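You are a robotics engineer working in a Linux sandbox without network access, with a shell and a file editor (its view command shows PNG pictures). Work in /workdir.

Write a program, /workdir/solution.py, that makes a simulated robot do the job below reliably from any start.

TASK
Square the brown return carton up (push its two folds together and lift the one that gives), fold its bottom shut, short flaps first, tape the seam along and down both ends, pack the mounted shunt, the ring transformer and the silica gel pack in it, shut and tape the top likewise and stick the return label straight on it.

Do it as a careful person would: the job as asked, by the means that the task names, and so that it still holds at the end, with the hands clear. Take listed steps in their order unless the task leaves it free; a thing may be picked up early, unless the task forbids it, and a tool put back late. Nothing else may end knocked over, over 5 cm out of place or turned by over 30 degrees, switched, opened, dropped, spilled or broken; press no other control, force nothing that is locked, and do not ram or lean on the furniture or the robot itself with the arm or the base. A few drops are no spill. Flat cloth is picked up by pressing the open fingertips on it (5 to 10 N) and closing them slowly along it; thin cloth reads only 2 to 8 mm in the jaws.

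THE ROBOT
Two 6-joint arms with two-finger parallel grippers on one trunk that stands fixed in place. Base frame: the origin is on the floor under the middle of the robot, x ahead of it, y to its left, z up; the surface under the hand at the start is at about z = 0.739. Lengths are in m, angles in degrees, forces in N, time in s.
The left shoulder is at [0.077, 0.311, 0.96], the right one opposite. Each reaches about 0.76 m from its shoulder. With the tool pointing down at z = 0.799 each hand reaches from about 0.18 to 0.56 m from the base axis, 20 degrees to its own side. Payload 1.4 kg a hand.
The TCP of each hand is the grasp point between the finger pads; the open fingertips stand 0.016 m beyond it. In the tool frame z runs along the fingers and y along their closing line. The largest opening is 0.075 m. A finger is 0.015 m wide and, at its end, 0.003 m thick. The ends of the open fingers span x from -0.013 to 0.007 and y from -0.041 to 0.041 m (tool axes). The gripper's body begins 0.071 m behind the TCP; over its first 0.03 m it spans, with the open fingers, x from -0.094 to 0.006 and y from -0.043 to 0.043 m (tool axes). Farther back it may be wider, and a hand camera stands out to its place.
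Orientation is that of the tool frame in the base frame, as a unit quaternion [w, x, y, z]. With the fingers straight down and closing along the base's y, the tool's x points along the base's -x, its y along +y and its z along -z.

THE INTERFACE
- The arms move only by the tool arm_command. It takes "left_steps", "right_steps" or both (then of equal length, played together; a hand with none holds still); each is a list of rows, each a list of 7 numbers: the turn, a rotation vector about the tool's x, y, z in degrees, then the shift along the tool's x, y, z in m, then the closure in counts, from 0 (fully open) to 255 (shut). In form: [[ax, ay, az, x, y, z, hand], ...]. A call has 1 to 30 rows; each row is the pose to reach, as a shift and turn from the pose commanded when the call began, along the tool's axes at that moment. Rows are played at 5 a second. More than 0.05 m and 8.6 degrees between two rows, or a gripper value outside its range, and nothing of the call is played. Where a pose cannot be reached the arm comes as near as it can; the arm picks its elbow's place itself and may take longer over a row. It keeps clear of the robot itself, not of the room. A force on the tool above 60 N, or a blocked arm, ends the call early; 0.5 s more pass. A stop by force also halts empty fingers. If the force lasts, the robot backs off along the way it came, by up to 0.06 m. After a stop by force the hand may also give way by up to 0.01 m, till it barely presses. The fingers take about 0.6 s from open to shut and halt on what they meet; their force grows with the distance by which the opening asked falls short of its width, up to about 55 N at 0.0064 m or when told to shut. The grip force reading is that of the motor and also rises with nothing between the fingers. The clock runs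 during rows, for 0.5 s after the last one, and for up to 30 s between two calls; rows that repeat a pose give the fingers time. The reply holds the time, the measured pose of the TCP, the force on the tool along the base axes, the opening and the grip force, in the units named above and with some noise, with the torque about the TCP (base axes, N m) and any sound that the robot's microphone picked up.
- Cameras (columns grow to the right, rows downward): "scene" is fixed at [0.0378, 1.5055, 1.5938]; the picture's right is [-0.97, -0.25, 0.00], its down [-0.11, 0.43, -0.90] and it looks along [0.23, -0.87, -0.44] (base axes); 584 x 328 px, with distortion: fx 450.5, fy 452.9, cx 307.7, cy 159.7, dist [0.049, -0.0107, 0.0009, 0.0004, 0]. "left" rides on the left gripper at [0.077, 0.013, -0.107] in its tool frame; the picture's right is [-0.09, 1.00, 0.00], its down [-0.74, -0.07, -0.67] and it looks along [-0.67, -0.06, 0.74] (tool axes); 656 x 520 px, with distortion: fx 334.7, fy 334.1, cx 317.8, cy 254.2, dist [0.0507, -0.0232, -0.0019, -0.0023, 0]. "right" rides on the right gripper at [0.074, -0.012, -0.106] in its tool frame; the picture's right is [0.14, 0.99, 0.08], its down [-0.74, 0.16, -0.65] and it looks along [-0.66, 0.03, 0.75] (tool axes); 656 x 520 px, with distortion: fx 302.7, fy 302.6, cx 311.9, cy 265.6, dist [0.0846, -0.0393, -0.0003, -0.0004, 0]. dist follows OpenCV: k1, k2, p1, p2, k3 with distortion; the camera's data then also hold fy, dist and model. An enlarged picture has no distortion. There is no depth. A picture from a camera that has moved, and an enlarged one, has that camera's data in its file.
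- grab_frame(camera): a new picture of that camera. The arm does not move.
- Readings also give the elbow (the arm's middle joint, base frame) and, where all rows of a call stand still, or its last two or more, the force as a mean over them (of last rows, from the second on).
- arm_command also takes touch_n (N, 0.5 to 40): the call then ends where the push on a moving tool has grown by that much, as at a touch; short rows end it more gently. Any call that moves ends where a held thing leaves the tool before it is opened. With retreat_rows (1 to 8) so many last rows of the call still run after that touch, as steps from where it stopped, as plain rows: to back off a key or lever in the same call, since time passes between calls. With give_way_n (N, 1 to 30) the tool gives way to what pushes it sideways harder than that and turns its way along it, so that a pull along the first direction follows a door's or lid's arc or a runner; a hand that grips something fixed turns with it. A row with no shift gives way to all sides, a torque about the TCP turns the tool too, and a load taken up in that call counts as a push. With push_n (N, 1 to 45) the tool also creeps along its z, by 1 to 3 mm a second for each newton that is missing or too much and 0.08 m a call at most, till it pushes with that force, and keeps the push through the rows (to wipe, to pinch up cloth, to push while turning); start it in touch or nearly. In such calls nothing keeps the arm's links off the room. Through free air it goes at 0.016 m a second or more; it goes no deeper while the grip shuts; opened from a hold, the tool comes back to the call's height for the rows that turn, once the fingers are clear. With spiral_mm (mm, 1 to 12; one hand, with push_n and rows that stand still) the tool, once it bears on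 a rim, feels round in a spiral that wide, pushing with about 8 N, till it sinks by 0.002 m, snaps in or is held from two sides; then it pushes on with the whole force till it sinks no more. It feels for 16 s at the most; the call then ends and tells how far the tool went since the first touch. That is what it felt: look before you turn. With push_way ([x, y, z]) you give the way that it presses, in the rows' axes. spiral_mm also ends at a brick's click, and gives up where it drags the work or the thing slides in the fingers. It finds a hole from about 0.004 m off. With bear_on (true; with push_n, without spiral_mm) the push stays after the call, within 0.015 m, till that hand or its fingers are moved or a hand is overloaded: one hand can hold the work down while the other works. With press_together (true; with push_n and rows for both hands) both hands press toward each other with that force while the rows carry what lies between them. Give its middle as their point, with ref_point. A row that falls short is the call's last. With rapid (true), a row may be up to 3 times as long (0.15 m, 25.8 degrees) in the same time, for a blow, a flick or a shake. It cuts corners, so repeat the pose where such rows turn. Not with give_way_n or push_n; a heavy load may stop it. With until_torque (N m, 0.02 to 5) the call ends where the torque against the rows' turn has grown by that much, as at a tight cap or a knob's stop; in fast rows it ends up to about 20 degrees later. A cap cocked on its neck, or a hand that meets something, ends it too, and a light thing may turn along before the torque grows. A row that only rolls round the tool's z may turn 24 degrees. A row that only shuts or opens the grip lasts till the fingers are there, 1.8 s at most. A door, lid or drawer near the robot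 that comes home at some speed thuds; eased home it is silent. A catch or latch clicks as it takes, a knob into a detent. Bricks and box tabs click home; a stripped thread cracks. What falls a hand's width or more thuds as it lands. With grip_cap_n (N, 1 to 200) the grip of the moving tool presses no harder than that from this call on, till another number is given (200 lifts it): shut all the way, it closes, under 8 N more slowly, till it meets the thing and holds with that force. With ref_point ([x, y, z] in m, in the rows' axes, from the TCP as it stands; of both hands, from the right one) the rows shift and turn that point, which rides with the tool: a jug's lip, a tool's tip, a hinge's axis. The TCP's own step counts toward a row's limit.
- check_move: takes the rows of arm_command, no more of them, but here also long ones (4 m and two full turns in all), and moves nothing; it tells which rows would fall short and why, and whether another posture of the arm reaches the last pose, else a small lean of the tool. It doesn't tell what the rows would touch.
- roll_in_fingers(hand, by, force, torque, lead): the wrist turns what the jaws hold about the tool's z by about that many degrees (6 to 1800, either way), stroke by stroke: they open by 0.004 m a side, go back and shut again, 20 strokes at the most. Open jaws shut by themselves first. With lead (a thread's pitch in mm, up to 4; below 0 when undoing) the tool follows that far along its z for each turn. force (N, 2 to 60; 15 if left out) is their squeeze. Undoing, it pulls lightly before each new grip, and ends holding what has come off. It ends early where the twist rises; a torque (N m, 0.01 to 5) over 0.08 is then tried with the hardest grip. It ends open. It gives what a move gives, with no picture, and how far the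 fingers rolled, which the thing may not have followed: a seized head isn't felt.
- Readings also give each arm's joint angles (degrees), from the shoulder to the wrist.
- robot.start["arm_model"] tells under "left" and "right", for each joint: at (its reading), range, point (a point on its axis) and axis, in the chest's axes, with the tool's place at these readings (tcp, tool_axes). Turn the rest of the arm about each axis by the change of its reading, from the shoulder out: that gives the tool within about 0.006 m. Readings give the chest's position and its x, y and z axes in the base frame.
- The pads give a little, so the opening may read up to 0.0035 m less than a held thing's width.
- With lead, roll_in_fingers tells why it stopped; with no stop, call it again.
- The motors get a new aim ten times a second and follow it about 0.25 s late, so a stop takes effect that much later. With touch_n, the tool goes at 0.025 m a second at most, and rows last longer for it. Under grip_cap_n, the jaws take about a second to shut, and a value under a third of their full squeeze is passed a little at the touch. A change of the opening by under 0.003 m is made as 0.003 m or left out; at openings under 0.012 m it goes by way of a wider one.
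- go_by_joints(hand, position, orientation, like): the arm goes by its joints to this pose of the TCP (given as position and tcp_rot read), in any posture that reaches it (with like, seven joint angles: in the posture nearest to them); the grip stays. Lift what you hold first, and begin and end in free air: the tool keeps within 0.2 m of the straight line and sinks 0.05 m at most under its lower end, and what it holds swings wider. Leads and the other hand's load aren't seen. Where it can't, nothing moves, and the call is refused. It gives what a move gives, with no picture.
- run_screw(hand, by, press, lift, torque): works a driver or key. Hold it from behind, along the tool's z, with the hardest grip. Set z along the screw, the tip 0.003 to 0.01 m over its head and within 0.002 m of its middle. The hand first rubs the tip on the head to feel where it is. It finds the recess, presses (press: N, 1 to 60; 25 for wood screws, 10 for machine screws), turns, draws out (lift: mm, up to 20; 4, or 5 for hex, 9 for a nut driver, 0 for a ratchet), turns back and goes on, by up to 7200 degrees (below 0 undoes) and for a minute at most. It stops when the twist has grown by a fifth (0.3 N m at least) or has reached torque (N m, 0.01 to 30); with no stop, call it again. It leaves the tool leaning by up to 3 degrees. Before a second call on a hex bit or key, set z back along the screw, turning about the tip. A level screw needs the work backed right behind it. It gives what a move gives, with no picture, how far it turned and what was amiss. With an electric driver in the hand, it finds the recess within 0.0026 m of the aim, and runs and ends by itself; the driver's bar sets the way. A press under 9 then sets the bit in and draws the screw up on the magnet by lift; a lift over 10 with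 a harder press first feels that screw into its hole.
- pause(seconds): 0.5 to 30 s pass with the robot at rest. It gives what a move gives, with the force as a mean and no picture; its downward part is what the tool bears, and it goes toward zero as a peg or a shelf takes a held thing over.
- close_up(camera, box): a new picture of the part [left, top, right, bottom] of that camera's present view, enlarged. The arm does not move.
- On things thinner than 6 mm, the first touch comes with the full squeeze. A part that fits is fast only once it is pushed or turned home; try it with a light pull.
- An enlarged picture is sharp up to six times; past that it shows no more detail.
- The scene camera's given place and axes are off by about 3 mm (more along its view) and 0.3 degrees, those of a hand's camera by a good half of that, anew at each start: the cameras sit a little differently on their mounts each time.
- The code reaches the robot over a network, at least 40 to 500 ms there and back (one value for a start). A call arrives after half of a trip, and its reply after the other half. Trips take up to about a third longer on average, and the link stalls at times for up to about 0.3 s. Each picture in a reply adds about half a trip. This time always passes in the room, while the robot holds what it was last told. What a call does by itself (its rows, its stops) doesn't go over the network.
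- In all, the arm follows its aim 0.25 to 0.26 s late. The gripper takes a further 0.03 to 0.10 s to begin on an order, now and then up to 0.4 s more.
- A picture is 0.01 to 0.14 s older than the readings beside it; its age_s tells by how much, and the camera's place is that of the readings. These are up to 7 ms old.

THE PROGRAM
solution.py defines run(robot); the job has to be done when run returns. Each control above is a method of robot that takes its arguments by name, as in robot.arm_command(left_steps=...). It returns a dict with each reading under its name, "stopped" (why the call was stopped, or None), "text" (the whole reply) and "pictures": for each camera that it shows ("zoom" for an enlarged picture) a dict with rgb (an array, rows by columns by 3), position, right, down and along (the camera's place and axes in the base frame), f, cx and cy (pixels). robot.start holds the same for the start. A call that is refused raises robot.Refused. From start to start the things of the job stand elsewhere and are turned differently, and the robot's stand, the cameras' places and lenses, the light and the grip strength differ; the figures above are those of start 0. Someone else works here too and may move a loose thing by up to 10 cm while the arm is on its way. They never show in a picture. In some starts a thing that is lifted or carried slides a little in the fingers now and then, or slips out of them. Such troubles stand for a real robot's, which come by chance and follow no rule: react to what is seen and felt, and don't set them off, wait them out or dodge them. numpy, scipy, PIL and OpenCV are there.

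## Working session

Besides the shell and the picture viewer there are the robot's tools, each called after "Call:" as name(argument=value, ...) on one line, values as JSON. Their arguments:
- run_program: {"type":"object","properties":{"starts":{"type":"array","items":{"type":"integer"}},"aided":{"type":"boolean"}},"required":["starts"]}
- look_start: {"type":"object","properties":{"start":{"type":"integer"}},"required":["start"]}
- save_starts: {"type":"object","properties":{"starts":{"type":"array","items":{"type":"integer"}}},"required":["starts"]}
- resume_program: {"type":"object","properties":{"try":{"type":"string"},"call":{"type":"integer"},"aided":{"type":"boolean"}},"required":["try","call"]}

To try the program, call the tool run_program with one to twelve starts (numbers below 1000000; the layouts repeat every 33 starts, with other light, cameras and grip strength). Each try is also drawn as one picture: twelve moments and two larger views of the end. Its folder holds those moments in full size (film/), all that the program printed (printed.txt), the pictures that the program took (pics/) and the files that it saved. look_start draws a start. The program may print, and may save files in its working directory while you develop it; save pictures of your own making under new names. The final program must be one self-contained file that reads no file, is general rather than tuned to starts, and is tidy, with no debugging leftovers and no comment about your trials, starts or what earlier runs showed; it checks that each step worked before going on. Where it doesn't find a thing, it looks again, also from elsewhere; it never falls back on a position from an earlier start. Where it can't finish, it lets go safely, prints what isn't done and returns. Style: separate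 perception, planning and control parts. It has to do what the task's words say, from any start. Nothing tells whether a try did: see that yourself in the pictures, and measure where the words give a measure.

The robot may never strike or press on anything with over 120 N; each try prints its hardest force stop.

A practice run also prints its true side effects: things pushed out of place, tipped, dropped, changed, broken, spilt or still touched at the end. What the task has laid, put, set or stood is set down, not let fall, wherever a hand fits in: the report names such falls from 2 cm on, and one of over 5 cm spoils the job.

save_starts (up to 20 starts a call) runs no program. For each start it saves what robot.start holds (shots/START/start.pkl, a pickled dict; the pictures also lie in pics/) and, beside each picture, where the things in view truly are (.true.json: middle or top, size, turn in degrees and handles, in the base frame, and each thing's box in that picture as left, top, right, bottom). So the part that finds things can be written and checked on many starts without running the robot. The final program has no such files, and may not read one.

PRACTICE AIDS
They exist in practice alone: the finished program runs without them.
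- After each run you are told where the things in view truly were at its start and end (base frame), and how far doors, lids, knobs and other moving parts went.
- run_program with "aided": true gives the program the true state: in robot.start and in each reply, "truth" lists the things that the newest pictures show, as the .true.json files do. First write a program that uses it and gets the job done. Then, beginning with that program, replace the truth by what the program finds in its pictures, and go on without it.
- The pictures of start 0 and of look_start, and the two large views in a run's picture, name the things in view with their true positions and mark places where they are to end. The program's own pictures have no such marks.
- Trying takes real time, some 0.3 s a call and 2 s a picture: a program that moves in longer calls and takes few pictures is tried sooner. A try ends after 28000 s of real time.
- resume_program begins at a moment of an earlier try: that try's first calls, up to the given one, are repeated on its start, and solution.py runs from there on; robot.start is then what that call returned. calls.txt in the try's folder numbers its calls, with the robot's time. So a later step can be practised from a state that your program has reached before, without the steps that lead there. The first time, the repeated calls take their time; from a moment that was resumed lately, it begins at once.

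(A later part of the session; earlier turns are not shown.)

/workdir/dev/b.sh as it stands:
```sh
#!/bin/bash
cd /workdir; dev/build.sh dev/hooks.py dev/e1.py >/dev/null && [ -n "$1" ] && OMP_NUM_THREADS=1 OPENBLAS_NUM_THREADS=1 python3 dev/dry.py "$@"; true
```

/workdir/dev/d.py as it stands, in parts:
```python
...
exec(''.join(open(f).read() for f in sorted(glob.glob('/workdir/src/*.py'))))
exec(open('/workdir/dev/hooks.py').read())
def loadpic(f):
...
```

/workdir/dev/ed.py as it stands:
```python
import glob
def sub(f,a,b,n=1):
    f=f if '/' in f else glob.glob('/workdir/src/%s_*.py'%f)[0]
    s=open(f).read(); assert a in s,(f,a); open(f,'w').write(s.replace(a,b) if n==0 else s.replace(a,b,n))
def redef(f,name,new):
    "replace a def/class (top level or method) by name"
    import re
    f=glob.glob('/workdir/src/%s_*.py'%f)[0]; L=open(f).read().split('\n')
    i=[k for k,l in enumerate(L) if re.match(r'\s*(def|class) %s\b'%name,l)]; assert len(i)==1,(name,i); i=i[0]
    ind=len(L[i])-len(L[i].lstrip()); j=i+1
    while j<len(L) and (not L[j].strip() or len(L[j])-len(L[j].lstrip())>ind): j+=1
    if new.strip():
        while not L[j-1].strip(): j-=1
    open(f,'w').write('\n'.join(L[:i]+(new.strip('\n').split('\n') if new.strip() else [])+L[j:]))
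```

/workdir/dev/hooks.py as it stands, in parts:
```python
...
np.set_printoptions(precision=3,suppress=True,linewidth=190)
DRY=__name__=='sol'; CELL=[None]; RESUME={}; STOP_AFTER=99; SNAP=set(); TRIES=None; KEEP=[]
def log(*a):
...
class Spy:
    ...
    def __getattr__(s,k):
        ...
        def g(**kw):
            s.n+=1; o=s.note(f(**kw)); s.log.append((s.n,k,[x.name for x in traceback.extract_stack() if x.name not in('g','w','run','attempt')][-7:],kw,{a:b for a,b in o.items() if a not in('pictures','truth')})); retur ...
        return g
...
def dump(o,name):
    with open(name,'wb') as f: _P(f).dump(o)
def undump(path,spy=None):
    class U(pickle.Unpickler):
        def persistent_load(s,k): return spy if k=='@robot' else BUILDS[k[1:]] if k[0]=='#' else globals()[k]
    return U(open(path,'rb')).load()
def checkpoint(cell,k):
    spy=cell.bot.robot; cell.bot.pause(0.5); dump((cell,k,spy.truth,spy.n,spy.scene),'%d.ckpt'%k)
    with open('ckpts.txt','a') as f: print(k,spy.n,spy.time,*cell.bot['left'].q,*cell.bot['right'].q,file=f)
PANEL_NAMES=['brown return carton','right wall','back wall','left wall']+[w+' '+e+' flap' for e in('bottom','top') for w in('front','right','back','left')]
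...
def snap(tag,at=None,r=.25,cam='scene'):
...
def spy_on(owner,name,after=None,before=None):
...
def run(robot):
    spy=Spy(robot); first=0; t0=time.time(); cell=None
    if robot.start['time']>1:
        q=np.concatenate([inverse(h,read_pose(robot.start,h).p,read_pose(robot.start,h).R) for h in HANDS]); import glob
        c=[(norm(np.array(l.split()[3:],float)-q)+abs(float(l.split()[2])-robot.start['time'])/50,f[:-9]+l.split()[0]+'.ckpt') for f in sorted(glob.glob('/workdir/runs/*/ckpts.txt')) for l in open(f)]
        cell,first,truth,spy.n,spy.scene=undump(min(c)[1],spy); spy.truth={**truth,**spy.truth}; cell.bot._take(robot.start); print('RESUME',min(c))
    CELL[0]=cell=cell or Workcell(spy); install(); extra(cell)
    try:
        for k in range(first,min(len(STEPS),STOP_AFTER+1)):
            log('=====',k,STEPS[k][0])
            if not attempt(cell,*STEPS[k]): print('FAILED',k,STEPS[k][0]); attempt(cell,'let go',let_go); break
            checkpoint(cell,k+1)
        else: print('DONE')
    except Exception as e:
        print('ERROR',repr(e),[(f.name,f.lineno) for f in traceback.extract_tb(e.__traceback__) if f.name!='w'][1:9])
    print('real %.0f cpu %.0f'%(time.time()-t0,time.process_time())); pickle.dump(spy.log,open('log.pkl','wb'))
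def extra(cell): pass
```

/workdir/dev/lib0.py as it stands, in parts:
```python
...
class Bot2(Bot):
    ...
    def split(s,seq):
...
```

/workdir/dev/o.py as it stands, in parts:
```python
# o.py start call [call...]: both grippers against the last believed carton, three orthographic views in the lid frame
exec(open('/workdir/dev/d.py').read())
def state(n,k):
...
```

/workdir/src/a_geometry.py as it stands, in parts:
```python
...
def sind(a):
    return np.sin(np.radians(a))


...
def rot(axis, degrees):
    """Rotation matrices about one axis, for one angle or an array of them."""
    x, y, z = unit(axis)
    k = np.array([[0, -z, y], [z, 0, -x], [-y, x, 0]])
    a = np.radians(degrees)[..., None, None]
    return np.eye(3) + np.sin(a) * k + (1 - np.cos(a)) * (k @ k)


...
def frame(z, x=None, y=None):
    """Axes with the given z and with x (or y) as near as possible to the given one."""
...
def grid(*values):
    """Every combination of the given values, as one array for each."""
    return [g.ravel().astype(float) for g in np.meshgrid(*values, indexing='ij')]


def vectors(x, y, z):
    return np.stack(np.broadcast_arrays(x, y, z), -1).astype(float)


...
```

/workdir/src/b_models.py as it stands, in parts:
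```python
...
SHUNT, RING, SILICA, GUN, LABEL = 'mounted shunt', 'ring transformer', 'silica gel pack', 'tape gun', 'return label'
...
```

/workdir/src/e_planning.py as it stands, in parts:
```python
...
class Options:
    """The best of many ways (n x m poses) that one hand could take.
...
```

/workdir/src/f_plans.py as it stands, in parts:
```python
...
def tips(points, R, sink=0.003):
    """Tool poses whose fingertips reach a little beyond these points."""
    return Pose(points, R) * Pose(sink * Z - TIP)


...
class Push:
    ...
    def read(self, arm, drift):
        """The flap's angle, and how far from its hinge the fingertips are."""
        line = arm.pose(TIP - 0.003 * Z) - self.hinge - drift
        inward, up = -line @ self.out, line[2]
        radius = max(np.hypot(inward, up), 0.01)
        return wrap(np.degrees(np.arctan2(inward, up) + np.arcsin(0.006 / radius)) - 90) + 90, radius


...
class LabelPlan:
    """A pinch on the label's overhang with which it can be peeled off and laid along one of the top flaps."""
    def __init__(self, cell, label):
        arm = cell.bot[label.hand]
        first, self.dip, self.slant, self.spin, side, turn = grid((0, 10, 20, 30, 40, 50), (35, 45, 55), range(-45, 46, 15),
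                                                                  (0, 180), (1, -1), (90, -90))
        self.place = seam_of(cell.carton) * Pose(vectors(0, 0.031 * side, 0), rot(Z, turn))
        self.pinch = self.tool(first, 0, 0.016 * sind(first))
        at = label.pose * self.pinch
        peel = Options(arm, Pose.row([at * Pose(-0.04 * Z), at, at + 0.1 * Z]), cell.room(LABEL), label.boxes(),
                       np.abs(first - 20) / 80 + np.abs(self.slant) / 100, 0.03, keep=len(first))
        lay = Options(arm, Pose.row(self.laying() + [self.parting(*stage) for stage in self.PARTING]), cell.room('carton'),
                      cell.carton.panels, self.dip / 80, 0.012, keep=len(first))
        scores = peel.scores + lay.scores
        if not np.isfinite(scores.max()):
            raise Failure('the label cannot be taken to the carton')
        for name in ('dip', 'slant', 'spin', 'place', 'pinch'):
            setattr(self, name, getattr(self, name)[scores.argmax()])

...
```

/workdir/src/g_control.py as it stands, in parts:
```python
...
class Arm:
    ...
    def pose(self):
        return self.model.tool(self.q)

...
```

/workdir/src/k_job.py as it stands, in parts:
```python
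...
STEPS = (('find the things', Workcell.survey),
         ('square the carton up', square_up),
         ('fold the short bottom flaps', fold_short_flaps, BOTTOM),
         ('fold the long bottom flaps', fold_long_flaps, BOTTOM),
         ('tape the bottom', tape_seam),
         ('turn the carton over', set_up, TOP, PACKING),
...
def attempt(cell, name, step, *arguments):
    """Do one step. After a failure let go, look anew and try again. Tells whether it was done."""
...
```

```bash
cd /workdir && cat > /tmp/e.py <<'E'
exec(open('/workdir/dev/ed.py').read())
sub('f',"""        first, self.dip, self.slant, self.spin, side, turn = grid((0, 10, 20, 30, 40, 50), (35, 45, 55), range(-45, 46, 15),
                                                                  (0, 180), (1, -1), (90, -90))
""","""        first, skew, self.dip, self.slant, self.spin, side, turn = grid(
            range(0, 51, 10), (-15, 0, 15), (35, 45, 55), range(-50, 51, 10), (0, 180), (1, -1), (90, -90))
""")
sub('f',"self.pinch = self.tool(first, 0, 0.016 * sind(first))","self.pinch = self.tool(first, 0, 0.016 * sind(first), skew)")
sub('f',"np.abs(first - 20) / 80 + np.abs(self.slant) / 100, 0.03","np.abs(first - 20) / 80 + np.abs(self.slant) / 100 + np.abs(skew) / 40, 0.03")
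redef('f','tool','''
    def tool(self, dip, y, z, skew=0.0):
        axes = rot(Z, skew) @ rot(X, -dip) @ rot(Z, self.slant - skew) @ frame(Y, y=Z) @ rot(Z, self.spin)
        return tips(vectors(0, y - 0.043, z), axes, 0)
''')
E
python3 /tmp/e.py; cat > /tmp/t.py <<'E'
exec(open('/workdir/dev/d.py').read())
O=[]; oi=Options.__init__
def w(s,*a,**k): oi(s,*a,**k); O.append(s)
Options.__init__=w
G=np.array(grid(range(0, 51, 10), (-15, 0, 15), (35, 45, 55), range(-50, 51, 10), (0, 180), (1, -1), (90, -90))).T
for n in range(33):
  cell=undump('/tmp/dry/%d/12.ckpt'%n)[0]; L=cell.things[LABEL]; O.clear(); t=time.time()
  try: LabelPlan(cell,L)
  except Failure: print(n,'FAIL'); continue
  k=(O[0].scores+O[1].scores).argmax(); print(n,G[k].astype(int),*[o.margins[list(o.index).index(k)].round().astype(int) for o in O],end=' | ' if n%2==0 else '\n')
print(time.time()-t)
E
python3 /tmp/t.py | tr -s ' '
```

```text
0 [ 30 0 55 -40 0 1 -90] [29 30 23] [ 22 106 29] | 1 [ 50 0 35 20 180 1 90] [16 75 38] [ 23 105 23]
2 [ 20 0 35 -50 0 -1 -90] [18 40 16] [15 96 15] | 3 [ 20 0 35 20 180 1 90] [17 25 29] [ 23 112 23]
4 [ 20 0 35 -50 0 -1 -90] [21 37 16] [14 81 15] | 5 [ 40 0 55 -40 0 1 -90] [39 25 26] [ 20 104 29]
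6 [ 50 -15 55 -40 0 1 -90] [17 36 32] [20 88 29] | 7 [ 30 0 35 -50 0 -1 -90] [19 26 17] [14 83 15]
8 [ 50 0 45 -40 0 1 -90] [18 39 30] [17 85 25] | 9 [ 20 0 35 20 180 1 90] [16 28 29] [ 24 105 23]
10 [ 20 0 35 10 180 1 90] [14 26 31] [20 89 24] | 11 [ 50 0 35 10 180 1 90] [ 9 72 40] [15 96 24]
12 [ 20 0 35 20 180 1 90] [20 40 29] [ 25 102 23] | 13 [ 30 0 35 -50 0 -1 -90] [26 29 17] [14 81 15]
14 [ 20 0 35 10 180 1 90] [24 50 31] [ 17 103 24] | 15 [ 50 0 45 -40 0 1 -90] [18 55 30] [15 85 25]
16 [ 50 0 35 10 180 1 90] [17 75 40] [14 99 24] | 17 [ 20 0 35 10 180 1 90] [15 27 31] [10 99 24]
18 [ 50 0 35 10 180 1 90] [17 55 40] [20 89 24] | 19 [ 50 0 55 -40 0 1 -90] [13 56 30] [18 84 29]
20 [ 20 0 45 -40 0 1 -90] [20 26 21] [21 97 25] | 21 [ 50 -15 55 -40 0 1 -90] [ 7 45 32] [14 87 29]
22 [ 20 0 35 -50 0 -1 -90] [15 34 16] [15 88 15] | 23 [ 50 0 35 -50 0 -1 -90] [20 54 25] [14 94 15]
24 [ 30 0 35 10 180 1 90] [17 28 33] [ 17 105 24] | 25 [ 20 0 35 10 180 1 90] [22 56 31] [ 16 100 24]
26 [ 50 0 45 -40 0 1 -90] [15 41 30] [19 83 25] | 27 [ 20 0 35 10 180 1 90] [15 24 31] [18 95 24]
28 [ 30 0 35 10 180 1 90] [25 29 33] [13 99 24] | 29 [ 20 0 35 20 180 1 90] [19 62 29] [ 24 100 23]
30 [ 20 0 35 20 180 1 90] [16 32 29] [ 23 106 23] | 31 [ 20 0 45 -50 0 1 -90] [32 48 16] [19 82 21]
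32 [ 30 0 35 10 180 1 90] [10 61 33] [17 98 24] | 1.130943775177002
```

```bash
cd /workdir && cat > /tmp/e.py <<'E'
exec(open('/workdir/dev/ed.py').read())
sub('/workdir/dev/hooks.py',"""            if not attempt(cell,*STEPS[k]): print('FAILED',k,STEPS[k][0]); attempt(cell,'let go',let_go); break
""","""            if not attempt(cell,*STEPS[k]):
                print('FAILED',k,STEPS[k][0]); attempt(cell,'let go',let_go)
                if k not in(6,7,8,12): break
""")
sub('/workdir/dev/hooks.py',"""    with open('ckpts.txt','a')""","""    pickle.dump(spy.log,open('log.pkl','wb'))
    with open('ckpts.txt','a')""")
sub('/workdir/dev/hooks.py',"""            s.n+=1; o=""","""            if s.time>LIMIT: raise RuntimeError('time limit')
            s.n+=1; o=""")
sub('/workdir/dev/hooks.py',"STOP_AFTER=99;","STOP_AFTER=99; LIMIT=1e9;")
E
python3 /tmp/e.py; cat > dev/e1.py <<'E'



LIMIT=2900
SNAP={'open_walls','hold_shut','up_the_wall','down_the_wall','cut','set_down','bend','tip_over'}
def extra(cell):
    def held(tag):
        def f(r,n,*a,**k):
            for t in cell.things.values():
                if t.grip is not None: snap('held_'+tag+'_'+t.name.split()[0],cam=t.hand)
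        return f
    spy_on(globals(),'pick',held('pick')); spy_on(globals(),'hold_shut',held('hold')); spy_on(Taping,'cut',held('cut')); spy_on(globals(),'load',held('load'))
    def went(r,n,b,h,*a,**k):
        if traceback.extract_stack()[-3].name=='stick_label': snap('lab',cam=h); snap('labs',at=b[h].pose.p,r=.15)
    spy_on(Control,'go',went)
E
dev/b.sh 0 5 2>&1 | tail -8
```

```text
-- 0 DONE
real 21 cpu 21
robot t 1266
-- 5 DONE
real 21 cpu 42
robot t 1378
```

Call:
run_program(starts=[34,35,37,38,41,42,44,57], aided=true)

```text
start 34: the program ran to its end; ended at 1213 s after 568 calls; force stops 0; side effects: none; picture: runs/065_start34/film.png
truly, at the start (base frame, m): brown return carton middle [0.495, 0.048, 0.751], turned -122.0 degrees; mounted shunt middle [0.495, 0.327, 0.765], turned -120.0 degrees; brown return carton inside top [0.453, 0.074, 0.827], turned -122.0 degrees; ring transformer middle [0.4, 0.363, 0.766], turned 31.0 degrees; silica gel pack middle [0.637, 0.355, 0.762], turned -104.0 degrees; return label middle [0.45, -0.472, 0.824], turned -136.0 degrees; brown return carton back bottom flap middle [0.336, -0.03, 0.76], turned to 0.0 degrees (shut 90.0, open 0.0); brown return carton right bottom flap middle [0.321, -0.062, 0.753], turned to -0.0 degrees (shut 90.0, open 0.0); brown return carton back wall middle [0.416, -0.079, 0.76], turned to 178.0 degrees (shut 90.0, open 0.0); brown return carton front bottom flap middle [0.415, 0.098, 0.751], turned to 0.0 degrees (shut 90.0, open 0.0); brown return carton back top flap middle [0.496, -0.129, 0.76], turned to 0.0 degrees (shut 90.0, open 0.0); brown return carton left bottom flap middle [0.437, 0.125, 0.757], turned to 0.0 degrees (shut 90.0, open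 0.0); brown return carton left wall middle [0.513, 0.078, 0.757], turned to 2.0 degrees (shut 90.0, open 0.0); brown return carton front top flap middle [0.575, -0.001, 0.751], turned to 0.0 degrees (shut 90.0, open 0.0); red tape gun middle [0.493, -0.31, 0.778], turned 38.0 degrees; brown return carton left top flap middle [0.59, 0.031, 0.757], turned to 0.0 degrees (shut 90.0, open 0.0)
truly, at the end (base frame, m): brown return carton middle [0.343, -0.01, 0.88], turned -92.0 degrees; mounted shunt middle [0.495, 0.327, 0.765], turned -120.0 degrees; brown return carton inside top [0.419, -0.013, 0.93], turned -92.0 degrees; ring transformer middle [0.4, 0.363, 0.766], turned 31.0 degrees; silica gel pack middle [0.637, 0.355, 0.762], turned -104.0 degrees; return label middle [0.45, -0.472, 0.824], turned -136.0 degrees; brown return carton front bottom flap middle [0.343, -0.01, 0.974], turned to 1.0 degrees (shut 90.0, open 0.0); brown return carton left bottom flap middle [0.424, 0.095, 0.97], turned to 1.3 degrees (shut 90.0, open 0.0); brown return carton right bottom flap middle [0.418, -0.09, 0.931], turned to 91.6 degrees (shut 90.0, open 0.0); brown return carton back bottom flap middle [0.496, -0.022, 0.974], turned to 0.2 degrees (shut 90.0, open 0.0); brown return carton right wall middle [0.415, -0.128, 0.88], turned to 87.4 degrees (shut 90.0, open 0.0); brown return carton left wall middle [0.424, 0.096, 0.88], turned to 87.4 degrees (shut 90.0, open 0.0); brown return carton back wall middle [0.496, -0.022, 0.88], turned to 92.6 degrees (shut 90.0, open 0.0); brown return carton right top flap middle [0.414, -0.128, 0.79], turned to -0.0 degrees (shut 90.0, open 0.0); brown return carton left top flap middle [0.424, 0.096, 0.79], turned to 0.0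 degrees (shut 90.0, open 0.0); brown return carton front top flap middle [0.343, -0.01, 0.787], turned to 0.2 degrees (shut 90.0, open 0.0)
truly, parts that move: brown return carton back bottom flap turns from 90 (shut) to 0 (open) degrees: 0 at the start, -5.1 to 0.5 on the way, 0.2 at the end; brown return carton right bottom flap turns from 90 (shut) to 0 (open) degrees: -0 at the start, -0.1 to 157.7 on the way, 91.6 at the end; brown return carton back wall turns from 90 (shut) to 0 (open) degrees: 178 at the start, 45 to 178 on the way, 92.6 at the end; brown return carton front bottom flap turns from 90 (shut) to 0 (open) degrees: 0 at the start, -2.7 to 4.8 on the way, 1 at the end; brown return carton back top flap turns from 90 (shut) to 0 (open) degrees: 0 at the start, 0 to 6 on the way, 1.5 at the end; brown return carton left bottom flap turns from 90 (shut) to 0 (open) degrees: 0 at the start, 0 to 2.5 on the way, 1.3 at the end; brown return carton left wall turns from 90 (shut) to 0 (open) degrees: 2 at the start, 2 to 135 on the way, 87.4 at the end; brown return carton front top flap turns from 90 (shut) to 0 (open) degrees: 0 at the start, 0 to 2.4 on the way, 0.2 at the end
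Trouble while trying to fold the short bottom flaps: the short flaps do not stay folded.
Trouble while trying to fold the short bottom flaps: the short flaps do not stay folded.
Trouble while trying to fold the short bottom flaps: the short flaps do not stay folded.
Trouble while trying to fold the short bottom flaps: the short flaps do not stay folded.
FAILED 2 fold the short bottom flaps
real 1656 cpu 92

start 35: the program ran to its end; ended at 1580 s after 775 calls; force stops 0; side effects: none; picture: runs/065_start35/film.png
truly, at the start (base frame, m): brown return carton middle [0.445, 0.045, 0.744], turned -73.0 degrees; mounted shunt middle [0.462, 0.315, 0.758], turned 64.0 degrees; brown return carton inside top [0.397, 0.031, 0.82], turned -73.0 degrees; ring transformer middle [0.349, 0.304, 0.759], turned 77.0 degrees; silica gel pack middle [0.564, 0.262, 0.755], turned -129.0 degrees; return label middle [0.652, -0.476, 0.817], turned -81.0 degrees; brown return carton back bottom flap middle [0.398, -0.126, 0.753], turned to 0.0 degrees (shut 90.0, open 0.0); brown return carton front bottom flap middle [0.355, 0.018, 0.744], turned to 0.0 degrees (shut 90.0, open 0.0); brown return carton left bottom flap middle [0.349, 0.053, 0.75], turned to 0.0 degrees (shut 90.0, open 0.0); brown return carton back wall middle [0.488, -0.099, 0.753], turned to 178.0 degrees (shut 90.0, open 0.0); brown return carton left wall middle [0.435, 0.078, 0.75], turned to 2.0 degrees (shut 90.0, open 0.0); red tape gun middle [0.479, -0.32, 0.771], turned 48.0 degrees; brown return carton back top flap middle [0.578, -0.072, 0.753], turned to 0.0 degrees (shut 90.0, open 0.0); brown return carton front top flap middle [0.535, 0.071, 0.744], turned to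 0.0 degrees (shut 90.0, open 0.0); brown return carton left top flap middle [0.521, 0.104, 0.75], turned to 0.0 degrees (shut 90.0, open 0.0)
truly, at the end (base frame, m): brown return carton middle [0.424, -0.12, 0.873], turned -29.0 degrees; mounted shunt middle [0.464, 0.371, 0.758], turned 52.0 degrees; brown return carton inside top [0.462, -0.053, 0.923], turned -29.0 degrees; ring transformer middle [0.338, 0.332, 0.759], turned 85.0 degrees; silica gel pack middle [0.576, 0.368, 0.755], turned -156.0 degrees; return label middle [0.652, -0.476, 0.817], turned -81.0 degrees; red tape gun middle [0.324, -0.376, 0.771], turned 59.0 degrees; brown return carton front top flap middle [0.425, -0.12, 0.78], turned to 1.2 degrees (shut 90.0, open 0.0); label feeder middle [0.677, -0.472, 0.779], turned -81.0 degrees; brown return carton front bottom flap middle [0.443, -0.087, 0.929], turned to 90.3 degrees (shut 90.0, open 0.0); brown return carton right wall middle [0.562, -0.109, 0.873], turned to 87.6 degrees (shut 90.0, open 0.0); brown return carton right bottom flap middle [0.529, -0.09, 0.925], turned to 90.1 degrees (shut 90.0, open 0.0); brown return carton left wall middle [0.367, 0.0, 0.873], turned to 87.6 degrees (shut 90.0, open 0.0); brown return carton left bottom flap middle [0.4, -0.02, 0.925], turned to 90.0 degrees (shut 90.0, open 0.0); brown return carton left top flap middle [0.367, 0.0, 0.783], turned to -0.5 degrees (shut 90.0, open 0.0)
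truly, parts that move: brown return carton back bottom flap turns from 90 (shut) to 0 (open) degrees: 0 at the start, -3.9 to 90.3 on the way, 90.3 at the end; brown return carton front bottom flap turns from 90 (shut) to 0 (open) degrees: 0 at the start, -2.5 to 90.3 on the way, 90.3 at the end; brown return carton left bottom flap turns from 90 (shut) to 0 (open) degrees: 0 at the start, -1.1 to 152.6 on the way, 90 at the end; brown return carton back wall turns from 90 (shut) to 0 (open) degrees: 178 at the start, 45 to 178 on the way, 92.4 at the end; brown return carton left wall turns from 90 (shut) to 0 (open) degrees: 2 at the start, 2 to 135 on the way, 87.6 at the end; brown return carton back top flap turns from 90 (shut) to 0 (open) degrees: 0 at the start, -1.1 to 8.3 on the way, 1.2 at the end; brown return carton front top flap turns from 90 (shut) to 0 (open) degrees: 0 at the start, -4.3 to 3.5 on the way, 1.2 at the end; brown return carton left top flap turns from 90 (shut) to 0 (open) degrees: 0 at the start, -1.2 to 0.6 on the way, -0.5 at the end
Trouble while trying to square the carton up: the carton was not found.
Trouble while trying to square the carton up: the carton did not open.
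Trouble while trying to fold the short bottom flaps: the short flaps do not stay folded.
Trouble while trying to tape the bottom: the right arm fell short.
Trouble while trying to tape the bottom: the right arm fell short.
Trouble while trying to tape the bottom: the right arm fell short.
Trouble while trying to tape the bottom: the right arm fell short.
FAILED 4 tape the bottom
real 2134 cpu 93

start 37: the program ran to its end; ended at 628 s after 282 calls; force stops 0; side effects: none; picture: runs/065_start37/film.png
truly, at the start (base frame, m): brown return carton middle [0.449, 0.084, 0.747], turned -79.0 degrees; mounted shunt middle [0.529, 0.278, 0.76], turned 79.0 degrees; brown return carton inside top [0.4, 0.074, 0.823], turned -79.0 degrees; ring transformer middle [0.458, 0.356, 0.762], turned 175.0 degrees; silica gel pack middle [0.72, 0.2, 0.759], turned 60.0 degrees; return label middle [0.582, -0.502, 0.82], turned -98.0 degrees; brown return carton back bottom flap middle [0.386, -0.082, 0.756], turned to 0.0 degrees (shut 90.0, open 0.0); brown return carton front bottom flap middle [0.357, 0.065, 0.747], turned to 0.0 degrees (shut 90.0, open 0.0); brown return carton left bottom flap middle [0.354, 0.101, 0.753], turned to 0.0 degrees (shut 90.0, open 0.0); brown return carton back wall middle [0.478, -0.063, 0.756], turned to 178.0 degrees (shut 90.0, open 0.0); red tape gun middle [0.418, -0.29, 0.774], turned 10.0 degrees; brown return carton left wall middle [0.442, 0.118, 0.753], turned to 2.0 degrees (shut 90.0, open 0.0); brown return carton back top flap middle [0.57, -0.044, 0.756], turned to 0.0 degrees (shut 90.0, open 0.0); brown return carton front top flap middle [0.541, 0.103, 0.747], turned to 0.0 degrees (shut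 90.0, open 0.0); brown return carton left top flap middle [0.53, 0.136, 0.753], turned to 0.0 degrees (shut 90.0, open 0.0)
truly, at the end (base frame, m): brown return carton middle [0.459, 0.141, 0.747], turned -82.0 degrees; mounted shunt middle [0.543, 0.417, 0.76], turned 70.0 degrees; brown return carton inside top [0.41, 0.134, 0.823], turned -82.0 degrees; ring transformer middle [0.452, 0.405, 0.762], turned -175.0 degrees; silica gel pack middle [0.72, 0.2, 0.759], turned 60.0 degrees; return label middle [0.582, -0.502, 0.82], turned -98.0 degrees; brown return carton left wall middle [0.455, 0.176, 0.753], turned to 2.0 degrees (shut 90.0, open 0.0); brown return carton left top flap middle [0.544, 0.187, 0.753], turned to -0.2 degrees (shut 90.0, open 0.0); brown return carton right wall middle [0.484, -0.043, 0.749], turned to 2.0 degrees (shut 90.0, open 0.0); brown return carton left bottom flap middle [0.366, 0.164, 0.753], turned to 0.4 degrees (shut 90.0, open 0.0); brown return carton right bottom flap middle [0.395, -0.054, 0.749], turned to -0.1 degrees (shut 90.0, open 0.0); brown return carton front top flap middle [0.553, 0.153, 0.747], turned to 0.5 degrees (shut 90.0, open 0.0); brown return carton back wall middle [0.479, -0.008, 0.756], turned to 178.0 degrees (shut 90.0, open 0.0); brown return carton back bottom flap middle [0.386, -0.02, 0.755], turned to 0.5 degrees (shut 90.0, open 0.0); brown return carton front bottom flap middle [0.366, 0.128, 0.747], turned to 0.0 degrees (shut 90.0, open 0.0); brown return carton right top flap middle [0.573, -0.031, 0.749], turned to 0.4 degrees (shut 90.0, open 0.0)
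truly, parts that move: brown return carton back bottom flap turns from 90 (shut) to 0 (open) degrees: 0 at the start, 0 to 0.5 on the way, 0.5 at the end; brown return carton front bottom flap turns from 90 (shut) to 0 (open) degrees: 0 at the start, 0 to 0.8 on the way, 0 at the end; brown return carton left bottom flap turns from 90 (shut) to 0 (open) degrees: 0 at the start, -0.7 to 0.5 on the way, 0.4 at the end; brown return carton back wall turns from 90 (shut) to 0 (open) degrees: 178 at the start, 175.8 to 178 on the way, 178 at the end; brown return carton left wall turns from 90 (shut) to 0 (open) degrees: 2 at the start, 2 to 4.2 on the way, 2 at the end; brown return carton back top flap turns from 90 (shut) to 0 (open) degrees: 0 at the start, -0.6 to 0.1 on the way, -0.6 at the end; brown return carton front top flap turns from 90 (shut) to 0 (open) degrees: 0 at the start, 0 to 0.7 on the way, 0.5 at the end; brown return carton left top flap turns from 90 (shut) to 0 (open) degrees: 0 at the start, -0.2 to 0 on the way, -0.2 at the end
Trouble while trying to square the carton up: the carton did not open.
Trouble while trying to square the carton up: the flat carton does not slide into place.
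Trouble while trying to square the carton up: the flat carton does not slide into place.
Trouble while trying to square the carton up: the flat carton does not slide into place.
FAILED 1 square the carton up
real 641 cpu 54

start 38: the program ran to its end; ended at 626 s after 274 calls; force stops 0; side effects: none; picture: runs/065_start38/film.png
truly, at the start (base frame, m): brown return carton middle [0.467, 0.126, 0.744], turned -68.0 degrees; mounted shunt middle [0.417, 0.38, 0.757], turned 33.0 degrees; brown return carton inside top [0.421, 0.107, 0.82], turned -68.0 degrees; ring transformer middle [0.569, 0.372, 0.76], turned -101.0 degrees; silica gel pack middle [0.759, 0.108, 0.755], turned 42.0 degrees; return label middle [0.629, -0.458, 0.817], turned -85.0 degrees; brown return carton left bottom flap middle [0.37, 0.125, 0.75], turned to 0.0 degrees (shut 90.0, open 0.0); brown return carton back bottom flap middle [0.435, -0.048, 0.753], turned to 0.0 degrees (shut 90.0, open 0.0); brown return carton left wall middle [0.454, 0.158, 0.75], turned to 2.0 degrees (shut 90.0, open 0.0); brown return carton front bottom flap middle [0.38, 0.091, 0.744], turned to 0.0 degrees (shut 90.0, open 0.0); brown return carton right bottom flap middle [0.451, -0.08, 0.746], turned to -0.0 degrees (shut 90.0, open 0.0); brown return carton left top flap middle [0.538, 0.191, 0.75], turned to 0.0 degrees (shut 90.0, open 0.0); brown return carton back wall middle [0.522, -0.014, 0.753], turned to 178.0 degrees (shut 90.0, open 0.0); brown return carton front top flap middle [0.554, 0.16, 0.744], turned to 0.0 degrees (shut 90.0, open 0.0); brown return carton right wall middle [0.535, -0.047, 0.746], turned to 2.0 degrees (shut 90.0, open 0.0); brown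 return carton back top flap middle [0.609, 0.021, 0.753], turned to 0.0 degrees (shut 90.0, open 0.0)
truly, at the end (base frame, m): brown return carton middle [0.505, 0.14, 0.744], turned -83.0 degrees; mounted shunt middle [0.412, 0.409, 0.757], turned 10.0 degrees; brown return carton inside top [0.456, 0.134, 0.821], turned -83.0 degrees; ring transformer middle [0.564, 0.426, 0.76], turned -96.0 degrees; silica gel pack middle [0.759, 0.108, 0.755], turned 42.0 degrees; return label middle [0.629, -0.458, 0.817], turned -85.0 degrees; brown return carton left wall middle [0.501, 0.175, 0.75], turned to 2.0 degrees (shut 90.0, open 0.0); brown return carton left bottom flap middle [0.412, 0.164, 0.75], turned to 0.4 degrees (shut 90.0, open 0.0); brown return carton front bottom flap middle [0.412, 0.128, 0.744], turned to -0.0 degrees (shut 90.0, open 0.0); brown return carton right bottom flap middle [0.44, -0.055, 0.746], turned to -0.1 degrees (shut 90.0, open 0.0); brown return carton right wall middle [0.529, -0.044, 0.746], turned to 2.0 degrees (shut 90.0, open 0.0); brown return carton left top flap middle [0.59, 0.186, 0.75], turned to 0.3 degrees (shut 90.0, open 0.0); brown return carton back bottom flap middle [0.431, -0.02, 0.753], turned to 0.5 degrees (shut 90.0, open 0.0); brown return carton back wall middle [0.524, -0.009, 0.753], turned to 178.0 degrees (shut 90.0, open 0.0); brown return carton front top flap middle [0.598, 0.152, 0.744], turned to 0.0 degrees (shut 90.0, open 0.0); brown return carton right top flap middle [0.618, -0.032, 0.746], turned to 0.1 degrees (shut 90.0, open 0.0)
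truly, parts that move: brown return carton left bottom flap turns from 90 (shut) to 0 (open) degrees: 0 at the start, 0 to 0.5 on the way, 0.4 at the end; brown return carton back bottom flap turns from 90 (shut) to 0 (open) degrees: 0 at the start, 0 to 0.5 on the way, 0.5 at the end; brown return carton left wall turns from 90 (shut) to 0 (open) degrees: 2 at the start, 2 to 2 on the way, 2 at the end; brown return carton front bottom flap turns from 90 (shut) to 0 (open) degrees: 0 at the start, 0 to 0 on the way, -0 at the end; brown return carton right bottom flap turns from 90 (shut) to 0 (open) degrees: -0 at the start, -0.1 to -0 on the way, -0.1 at the end; brown return carton left top flap turns from 90 (shut) to 0 (open) degrees: 0 at the start, 0 to 0.4 on the way, 0.3 at the end; brown return carton back wall turns from 90 (shut) to 0 (open) degrees: 178 at the start, 178 to 178 on the way, 178 at the end; brown return carton front top flap turns from 90 (shut) to 0 (open) degrees: 0 at the start, 0 to 0 on the way, 0 at the end
Trouble while trying to square the carton up: the carton did not open.
Trouble while trying to square the carton up: the flat carton does not slide into place.
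Trouble while trying to square the carton up: the flat carton does not slide into place.
Trouble while trying to square the carton up: the flat carton does not slide into place.
FAILED 1 square the carton up
real 624 cpu 56

start 41: the program ran to its end; ended at 118 s after 51 calls; force stops 0; side effects: none; picture: runs/065_start41/film.png
truly, at the start (base frame, m): brown return carton middle [0.34, 0.222, 0.748], turned -85.0 degrees; mounted shunt middle [0.295, 0.398, 0.762], turned 98.0 degrees; brown return carton inside top [0.29, 0.218, 0.825], turned -85.0 degrees; ring transformer middle [0.519, 0.259, 0.766], turned 90.0 degrees; silica gel pack middle [0.524, 0.377, 0.76], turned -118.0 degrees; return label middle [0.532, -0.313, 0.822], turned -53.0 degrees; brown return carton back bottom flap middle [0.258, 0.065, 0.757], turned to 0.0 degrees (shut 90.0, open 0.0); brown return carton back wall middle [0.352, 0.073, 0.757], turned to 178.0 degrees (shut 90.0, open 0.0); brown return carton left bottom flap middle [0.247, 0.25, 0.755], turned to 0.0 degrees (shut 90.0, open 0.0); brown return carton left wall middle [0.337, 0.257, 0.755], turned to 2.0 degrees (shut 90.0, open 0.0); brown return carton front bottom flap middle [0.246, 0.215, 0.748], turned to 0.0 degrees (shut 90.0, open 0.0); brown return carton back top flap middle [0.445, 0.08, 0.757], turned to 0.0 degrees (shut 90.0, open 0.0); brown return carton left top flap middle [0.427, 0.264, 0.755], turned to 0.0 degrees (shut 90.0, open 0.0); brown return carton front top flap middle [0.433, 0.23, 0.748], turned to 0.0 degrees (shut 90.0, open 0.0); red tape gun middle [0.575, -0.104, 0.775], turned 26.0 degrees
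truly, at the end (base frame, m): mounted shunt middle [0.295, 0.398, 0.762], turned 98.0 degrees; brown return carton inside top [0.29, 0.218, 0.825], turned -85.0 degrees; ring transformer middle [0.519, 0.259, 0.766], turned 90.0 degrees; silica gel pack middle [0.524, 0.377, 0.76], turned -118.0 degrees; return label middle [0.532, -0.313, 0.822], turned -53.0 degrees; brown return carton back bottom flap middle [0.258, 0.065, 0.757], turned to 0.0 degrees (shut 90.0, open 0.0); brown return carton back wall middle [0.352, 0.073, 0.757], turned to 178.0 degrees (shut 90.0, open 0.0); brown return carton back top flap middle [0.445, 0.08, 0.757], turned to 0.0 degrees (shut 90.0, open 0.0); brown return carton front bottom flap middle [0.246, 0.215, 0.748], turned to 0.0 degrees (shut 90.0, open 0.0); brown return carton left bottom flap middle [0.247, 0.25, 0.755], turned to 0.0 degrees (shut 90.0, open 0.0); brown return carton left wall middle [0.337, 0.257, 0.755], turned to 2.0 degrees (shut 90.0, open 0.0); brown return carton front top flap middle [0.433, 0.23, 0.748], turned to 0.0 degrees (shut 90.0, open 0.0); brown return carton left top flap middle [0.427, 0.264, 0.755], turned to 0.0 degrees (shut 90.0, open 0.0); red tape gun middle [0.575, -0.104, 0.775], turned 26.0 degrees; label feeder middle [0.553, -0.297, 0.784], turned -53.0 degrees
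truly, parts that move: brown return carton back bottom flap turns from 90 (shut) to 0 (open) degrees: 0 at the start, 0 to 0 on the way, 0 at the end; brown return carton back wall turns from 90 (shut) to 0 (open) degrees: 178 at the start, 178 to 178 on the way, 178 at the end; brown return carton left bottom flap turns from 90 (shut) to 0 (open) degrees: 0 at the start, 0 to 0 on the way, 0 at the end; brown return carton left wall turns from 90 (shut) to 0 (open) degrees: 2 at the start, 2 to 2 on the way, 2 at the end; brown return carton front bottom flap turns from 90 (shut) to 0 (open) degrees: 0 at the start, 0 to 0 on the way, 0 at the end; brown return carton back top flap turns from 90 (shut) to 0 (open) degrees: 0 at the start, 0 to 0 on the way, 0 at the end; brown return carton left top flap turns from 90 (shut) to 0 (open) degrees: 0 at the start, 0 to 0 on the way, 0 at the end; brown return carton front top flap turns from 90 (shut) to 0 (open) degrees: 0 at the start, 0 to 0 on the way, 0 at the end
Trouble while trying to find the things: the pictures of the flat carton disagree.
Trouble while trying to find the things: a pose is out of the right arm's reach.
Trouble while trying to find the things: a pose is out of the right arm's reach.
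Trouble while trying to find the things: a pose is out of the right arm's reach.
FAILED 0 find the things
real 107 cpu 9

start 42: the program ran to its end; ended at 497 s after 186 calls; force stops 0; side effects: none; picture: runs/065_start42/film.png
truly, at the start (base frame, m): brown return carton middle [0.489, 0.125, 0.747], turned -80.0 degrees; mounted shunt middle [0.491, 0.417, 0.76], turned -88.0 degrees; brown return carton inside top [0.441, 0.117, 0.824], turned -80.0 degrees; ring transformer middle [0.707, 0.185, 0.764], turned -98.0 degrees; silica gel pack middle [0.705, 0.329, 0.761], turned 49.0 degrees; return label middle [0.583, -0.429, 0.821], turned -127.0 degrees; brown return carton left bottom flap middle [0.395, 0.145, 0.754], turned to 0.0 degrees (shut 90.0, open 0.0); brown return carton front bottom flap middle [0.397, 0.109, 0.747], turned to 0.0 degrees (shut 90.0, open 0.0); brown return carton back bottom flap middle [0.423, -0.038, 0.757], turned to 0.0 degrees (shut 90.0, open 0.0); brown return carton left wall middle [0.483, 0.16, 0.754], turned to 2.0 degrees (shut 90.0, open 0.0); brown return carton right bottom flap middle [0.433, -0.072, 0.75], turned to -0.0 degrees (shut 90.0, open 0.0); brown return carton back wall middle [0.515, -0.022, 0.757], turned to 178.0 degrees (shut 90.0, open 0.0); brown return carton left top flap middle [0.572, 0.175, 0.754], turned to 0.0 degrees (shut 90.0, open 0.0); brown return carton front top flap middle [0.582, 0.142, 0.747], turned to 0.0 degrees (shut 90.0, open 0.0); brown return carton back top flap middle [0.608, -0.006, 0.757], turned to 0.0 degrees (shut 90.0, open 0.0)
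truly, at the end (base frame, m): mounted shunt middle [0.499, 0.523, 0.76], turned -93.0 degrees; brown return carton inside top [0.467, 0.355, 0.824], turned -93.0 degrees; ring transformer middle [0.707, 0.185, 0.764], turned -98.0 degrees; silica gel pack middle [0.705, 0.329, 0.761], turned 49.0 degrees; return label middle [0.583, -0.429, 0.821], turned -127.0 degrees; brown return carton back bottom flap middle [0.414, 0.208, 0.756], turned to 0.5 degrees (shut 90.0, open 0.0); brown return carton right bottom flap middle [0.416, 0.172, 0.75], turned to -0.1 degrees (shut 90.0, open 0.0); brown return carton back wall middle [0.507, 0.202, 0.757], turned to 178.0 degrees (shut 90.0, open 0.0); brown return carton right wall middle [0.505, 0.167, 0.75], turned to 2.0 degrees (shut 90.0, open 0.0); brown return carton front bottom flap middle [0.423, 0.357, 0.747], turned to -0.0 degrees (shut 90.0, open 0.0); brown return carton left bottom flap middle [0.429, 0.392, 0.754], turned to 0.4 degrees (shut 90.0, open 0.0); brown return carton left wall middle [0.518, 0.387, 0.754], turned to 2.0 degrees (shut 90.0, open 0.0); brown return carton back top flap middle [0.601, 0.197, 0.756], turned to 0.3 degrees (shut 90.0, open 0.0); brown return carton right top flap middle [0.595, 0.162, 0.75], turned to 0.0 degrees (shut 90.0, open 0.0); brown return carton front top flap middle [0.61, 0.346, 0.747], turned to 0.1 degrees (shut 90.0, open 0.0); brown return carton left top flap middle [0.608, 0.382, 0.754], turned to 0.1 degrees (shut 90.0, open 0.0)
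truly, parts that move: brown return carton left bottom flap turns from 90 (shut) to 0 (open) degrees: 0 at the start, 0 to 0.5 on the way, 0.4 at the end; brown return carton front bottom flap turns from 90 (shut) to 0 (open) degrees: 0 at the start, 0 to 0 on the way, -0 at the end; brown return carton back bottom flap turns from 90 (shut) to 0 (open) degrees: 0 at the start, 0 to 0.5 on the way, 0.5 at the end; brown return carton left wall turns from 90 (shut) to 0 (open) degrees: 2 at the start, 2 to 2 on the way, 2 at the end; brown return carton right bottom flap turns from 90 (shut) to 0 (open) degrees: -0 at the start, -0.1 to -0 on the way, -0.1 at the end; brown return carton back wall turns from 90 (shut) to 0 (open) degrees: 178 at the start, 178 to 178 on the way, 178 at the end; brown return carton left top flap turns from 90 (shut) to 0 (open) degrees: 0 at the start, 0 to 0.1 on the way, 0.1 at the end; brown return carton front top flap turns from 90 (shut) to 0 (open) degrees: 0 at the start, 0 to 0.1 on the way, 0.1 at the end
Trouble while trying to find the things: the ring transformer was not found.
Trouble while trying to square the carton up: the carton was not found.
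Trouble while trying to square the carton up: the carton was not found.
Trouble while trying to square the carton up: the carton was not found.
Trouble while trying to square the carton up: the carton was not found.
FAILED 1 square the carton up
real 473 cpu 63

start 44: the program ran to its end; ended at 759 s after 364 calls; force stops 0; side effects: none; picture: runs/065_start44/film.png
truly, at the start (base frame, m): mounted shunt middle [0.533, 0.412, 0.755], turned -20.0 degrees; brown return carton inside top [0.483, 0.147, 0.819], turned -158.0 degrees; ring transformer middle [0.372, 0.331, 0.759], turned -128.0 degrees; silica gel pack middle [0.638, 0.33, 0.755], turned -95.0 degrees; return label middle [0.421, -0.411, 0.816], turned -123.0 degrees; brown return carton right top flap middle [0.365, -0.053, 0.745], turned to -0.0 degrees (shut 90.0, open 0.0); brown return carton right wall middle [0.331, 0.03, 0.745], turned to 2.0 degrees (shut 90.0, open 0.0); brown return carton back top flap middle [0.399, -0.043, 0.752], turned to 0.0 degrees (shut 90.0, open 0.0); brown return carton back wall middle [0.364, 0.044, 0.752], turned to 178.0 degrees (shut 90.0, open 0.0); brown return carton right bottom flap middle [0.297, 0.113, 0.745], turned to -0.0 degrees (shut 90.0, open 0.0); brown return carton back bottom flap middle [0.328, 0.13, 0.752], turned to 0.0 degrees (shut 90.0, open 0.0); red tape gun middle [0.42, -0.24, 0.77], turned -21.0 degrees; brown return carton front bottom flap middle [0.466, 0.188, 0.743], turned to 0.0 degrees (shut 90.0, open 0.0); brown return carton left bottom flap middle [0.5, 0.197, 0.749], turned to 0.0 degrees (shut 90.0, open 0.0); brown return carton front top flap middle [0.538, 0.014, 0.743], turned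 to 0.0 degrees (shut 90.0, open 0.0); brown return carton left top flap middle [0.569, 0.031, 0.749], turned to 0.0 degrees (shut 90.0, open 0.0)
truly, at the end (base frame, m): brown return carton middle [0.259, -0.036, 0.872], turned -93.0 degrees; mounted shunt middle [0.533, 0.412, 0.755], turned -20.0 degrees; brown return carton inside top [0.335, -0.039, 0.922], turned -93.0 degrees; ring transformer middle [0.372, 0.331, 0.759], turned -128.0 degrees; silica gel pack middle [0.638, 0.33, 0.755], turned -95.0 degrees; return label middle [0.421, -0.411, 0.816], turned -123.0 degrees; brown return carton right bottom flap middle [0.314, -0.193, 0.962], turned to 1.3 degrees (shut 90.0, open 0.0); brown return carton left bottom flap middle [0.326, 0.03, 0.962], turned to -0.7 degrees (shut 90.0, open 0.0); brown return carton front bottom flap middle [0.259, -0.036, 0.966], turned to 1.2 degrees (shut 90.0, open 0.0); brown return carton back bottom flap middle [0.381, -0.128, 0.966], turned to -0.4 degrees (shut 90.0, open 0.0); brown return carton right wall middle [0.313, -0.193, 0.872], turned to 54.6 degrees (shut 90.0, open 0.0); brown return carton left wall middle [0.326, 0.029, 0.872], turned to 54.6 degrees (shut 90.0, open 0.0); brown return carton back wall middle [0.38, -0.128, 0.872], turned to 125.4 degrees (shut 90.0, open 0.0); brown return carton right top flap middle [0.313, -0.193, 0.782], turned to -0.1 degrees (shut 90.0, open 0.0); brown return carton left top flap middle [0.326, 0.03, 0.782], turned to -0.7 degrees (shut 90.0, open 0.0); brown return carton front top flap middle [0.259, -0.036, 0.779], turned to 1.2 degrees (shut 90.0, open 0.0)
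truly, parts that move: brown return carton right top flap turns from 90 (shut) to 0 (open) degrees: -0 at the start, -0.2 to -0 on the way, -0.1 at the end; brown return carton right wall turns from 90 (shut) to 0 (open) degrees: 2 at the start, 2 to 135 on the way, 54.6 at the end; brown return carton back top flap turns from 90 (shut) to 0 (open) degrees: 0 at the start, -0.9 to 2.3 on the way, 0.7 at the end; brown return carton back wall turns from 90 (shut) to 0 (open) degrees: 178 at the start, 45 to 178 on the way, 125.4 at the end; brown return carton right bottom flap turns from 90 (shut) to 0 (open) degrees: -0 at the start, -2.1 to 8.2 on the way, 1.3 at the end; brown return carton back bottom flap turns from 90 (shut) to 0 (open) degrees: 0 at the start, -5.1 to 0.5 on the way, -0.4 at the end; brown return carton front bottom flap turns from 90 (shut) to 0 (open) degrees: 0 at the start, -3.5 to 12 on the way, 1.2 at the end; brown return carton left bottom flap turns from 90 (shut) to 0 (open) degrees: 0 at the start, -4 to 1.1 on the way, -0.7 at the end
Trouble while trying to fold the short bottom flaps: the carton was not found.
Trouble while trying to fold the short bottom flaps: the carton was not found.
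Trouble while trying to fold the short bottom flaps: the carton has moved.
Trouble while trying to fold the short bottom flaps: the carton was not found.
FAILED 2 fold the short bottom flaps
real 976 cpu 62

start 57: the program ran to its end; ended at 1372 s after 717 calls; force stops 0; side effects: none; picture: runs/065_start57/film.png
truly, at the start (base frame, m): brown return carton middle [0.417, 0.166, 0.743], turned -84.0 degrees; mounted shunt middle [0.405, 0.328, 0.756], turned 6.0 degrees; brown return carton inside top [0.368, 0.161, 0.82], turned -84.0 degrees; ring transformer middle [0.538, 0.474, 0.759], turned -177.0 degrees; silica gel pack middle [0.309, 0.492, 0.756], turned -82.0 degrees; return label middle [0.574, -0.335, 0.817], turned -84.0 degrees; brown return carton back bottom flap middle [0.339, 0.007, 0.752], turned to 0.0 degrees (shut 90.0, open 0.0); brown return carton left bottom flap middle [0.324, 0.192, 0.75], turned to 0.0 degrees (shut 90.0, open 0.0); brown return carton back wall middle [0.433, 0.017, 0.752], turned to 178.0 degrees (shut 90.0, open 0.0); brown return carton front bottom flap middle [0.324, 0.157, 0.743], turned to 0.0 degrees (shut 90.0, open 0.0); brown return carton left wall middle [0.414, 0.201, 0.75], turned to 2.0 degrees (shut 90.0, open 0.0); brown return carton back top flap middle [0.526, 0.027, 0.752], turned to 0.0 degrees (shut 90.0, open 0.0); brown return carton left top flap middle [0.503, 0.21, 0.75], turned to 0.0 degrees (shut 90.0, open 0.0); red tape gun middle [0.461, -0.202, 0.771], turned 20.0 degrees; brown return carton front top flap middle [0.511, 0.176, 0.743], turned to 0.0 degrees (shut 90.0, open 0.0)
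truly, at the end (base frame, m): brown return carton middle [0.336, 0.005, 0.873], turned -91.0 degrees; mounted shunt middle [0.462, 0.34, 0.756], turned 6.0 degrees; brown return carton inside top [0.413, 0.004, 0.923], turned -91.0 degrees; ring transformer middle [0.538, 0.474, 0.759], turned -177.0 degrees; silica gel pack middle [0.309, 0.492, 0.756], turned -82.0 degrees; return label middle [0.574, -0.335, 0.817], turned -84.0 degrees; brown return carton left bottom flap middle [0.415, 0.111, 0.963], turned to 1.3 degrees (shut 90.0, open 0.0); brown return carton front bottom flap middle [0.337, 0.005, 0.967], turned to 1.1 degrees (shut 90.0, open 0.0); brown return carton right bottom flap middle [0.413, -0.073, 0.926], turned to 87.8 degrees (shut 90.0, open 0.0); brown return carton right wall middle [0.411, -0.112, 0.873], turned to 87.4 degrees (shut 90.0, open 0.0); brown return carton back bottom flap middle [0.49, -0.004, 0.967], turned to 0.1 degrees (shut 90.0, open 0.0); brown return carton left wall middle [0.415, 0.112, 0.873], turned to 87.4 degrees (shut 90.0, open 0.0); brown return carton back wall middle [0.49, -0.004, 0.873], turned to 92.6 degrees (shut 90.0, open 0.0); red tape gun middle [0.316, -0.224, 0.771], turned -70.0 degrees; brown return carton right top flap middle [0.411, -0.112, 0.783], turned to -0.0 degrees (shut 90.0, open 0.0); brown return carton left top flap middle [0.415, 0.112, 0.783], turned to 0.0 degrees (shut 90.0, open 0.0)
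truly, parts that move: brown return carton back bottom flap turns from 90 (shut) to 0 (open) degrees: 0 at the start, -3.7 to 1.2 on the way, 0.1 at the end; brown return carton left bottom flap turns from 90 (shut) to 0 (open) degrees: 0 at the start, 0 to 2.6 on the way, 1.3 at the end; brown return carton back wall turns from 90 (shut) to 0 (open) degrees: 178 at the start, 45 to 178 on the way, 92.6 at the end; brown return carton front bottom flap turns from 90 (shut) to 0 (open) degrees: 0 at the start, -2.5 to 4.5 on the way, 1.1 at the end; brown return carton left wall turns from 90 (shut) to 0 (open) degrees: 2 at the start, 2 to 135 on the way, 87.4 at the end; brown return carton back top flap turns from 90 (shut) to 0 (open) degrees: 0 at the start, 0 to 4.6 on the way, 1.5 at the end; brown return carton left top flap turns from 90 (shut) to 0 (open) degrees: 0 at the start, 0 to 0 on the way, 0 at the end; brown return carton front top flap turns from 90 (shut) to 0 (open) degrees: 0 at the start, 0 to 3.3 on the way, 0.7 at the end
Trouble while trying to square the carton up: the flat carton does not slide into place.
Trouble while trying to square the carton up: the flat carton does not slide into place.
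Trouble while trying to square the carton up: the flat carton does not slide into place.
Trouble while trying to fold the short bottom flaps: the short flaps do not stay folded.
Trouble while trying to fold the short bottom flaps: the short flaps do not stay folded.
Trouble while trying to fold the short bottom flaps: the short flaps do not stay folded.
Trouble while trying to fold the short bottom flaps: the short flaps do not stay folded.
FAILED 2 fold the short bottom flaps
real 1746 cpu 109
```

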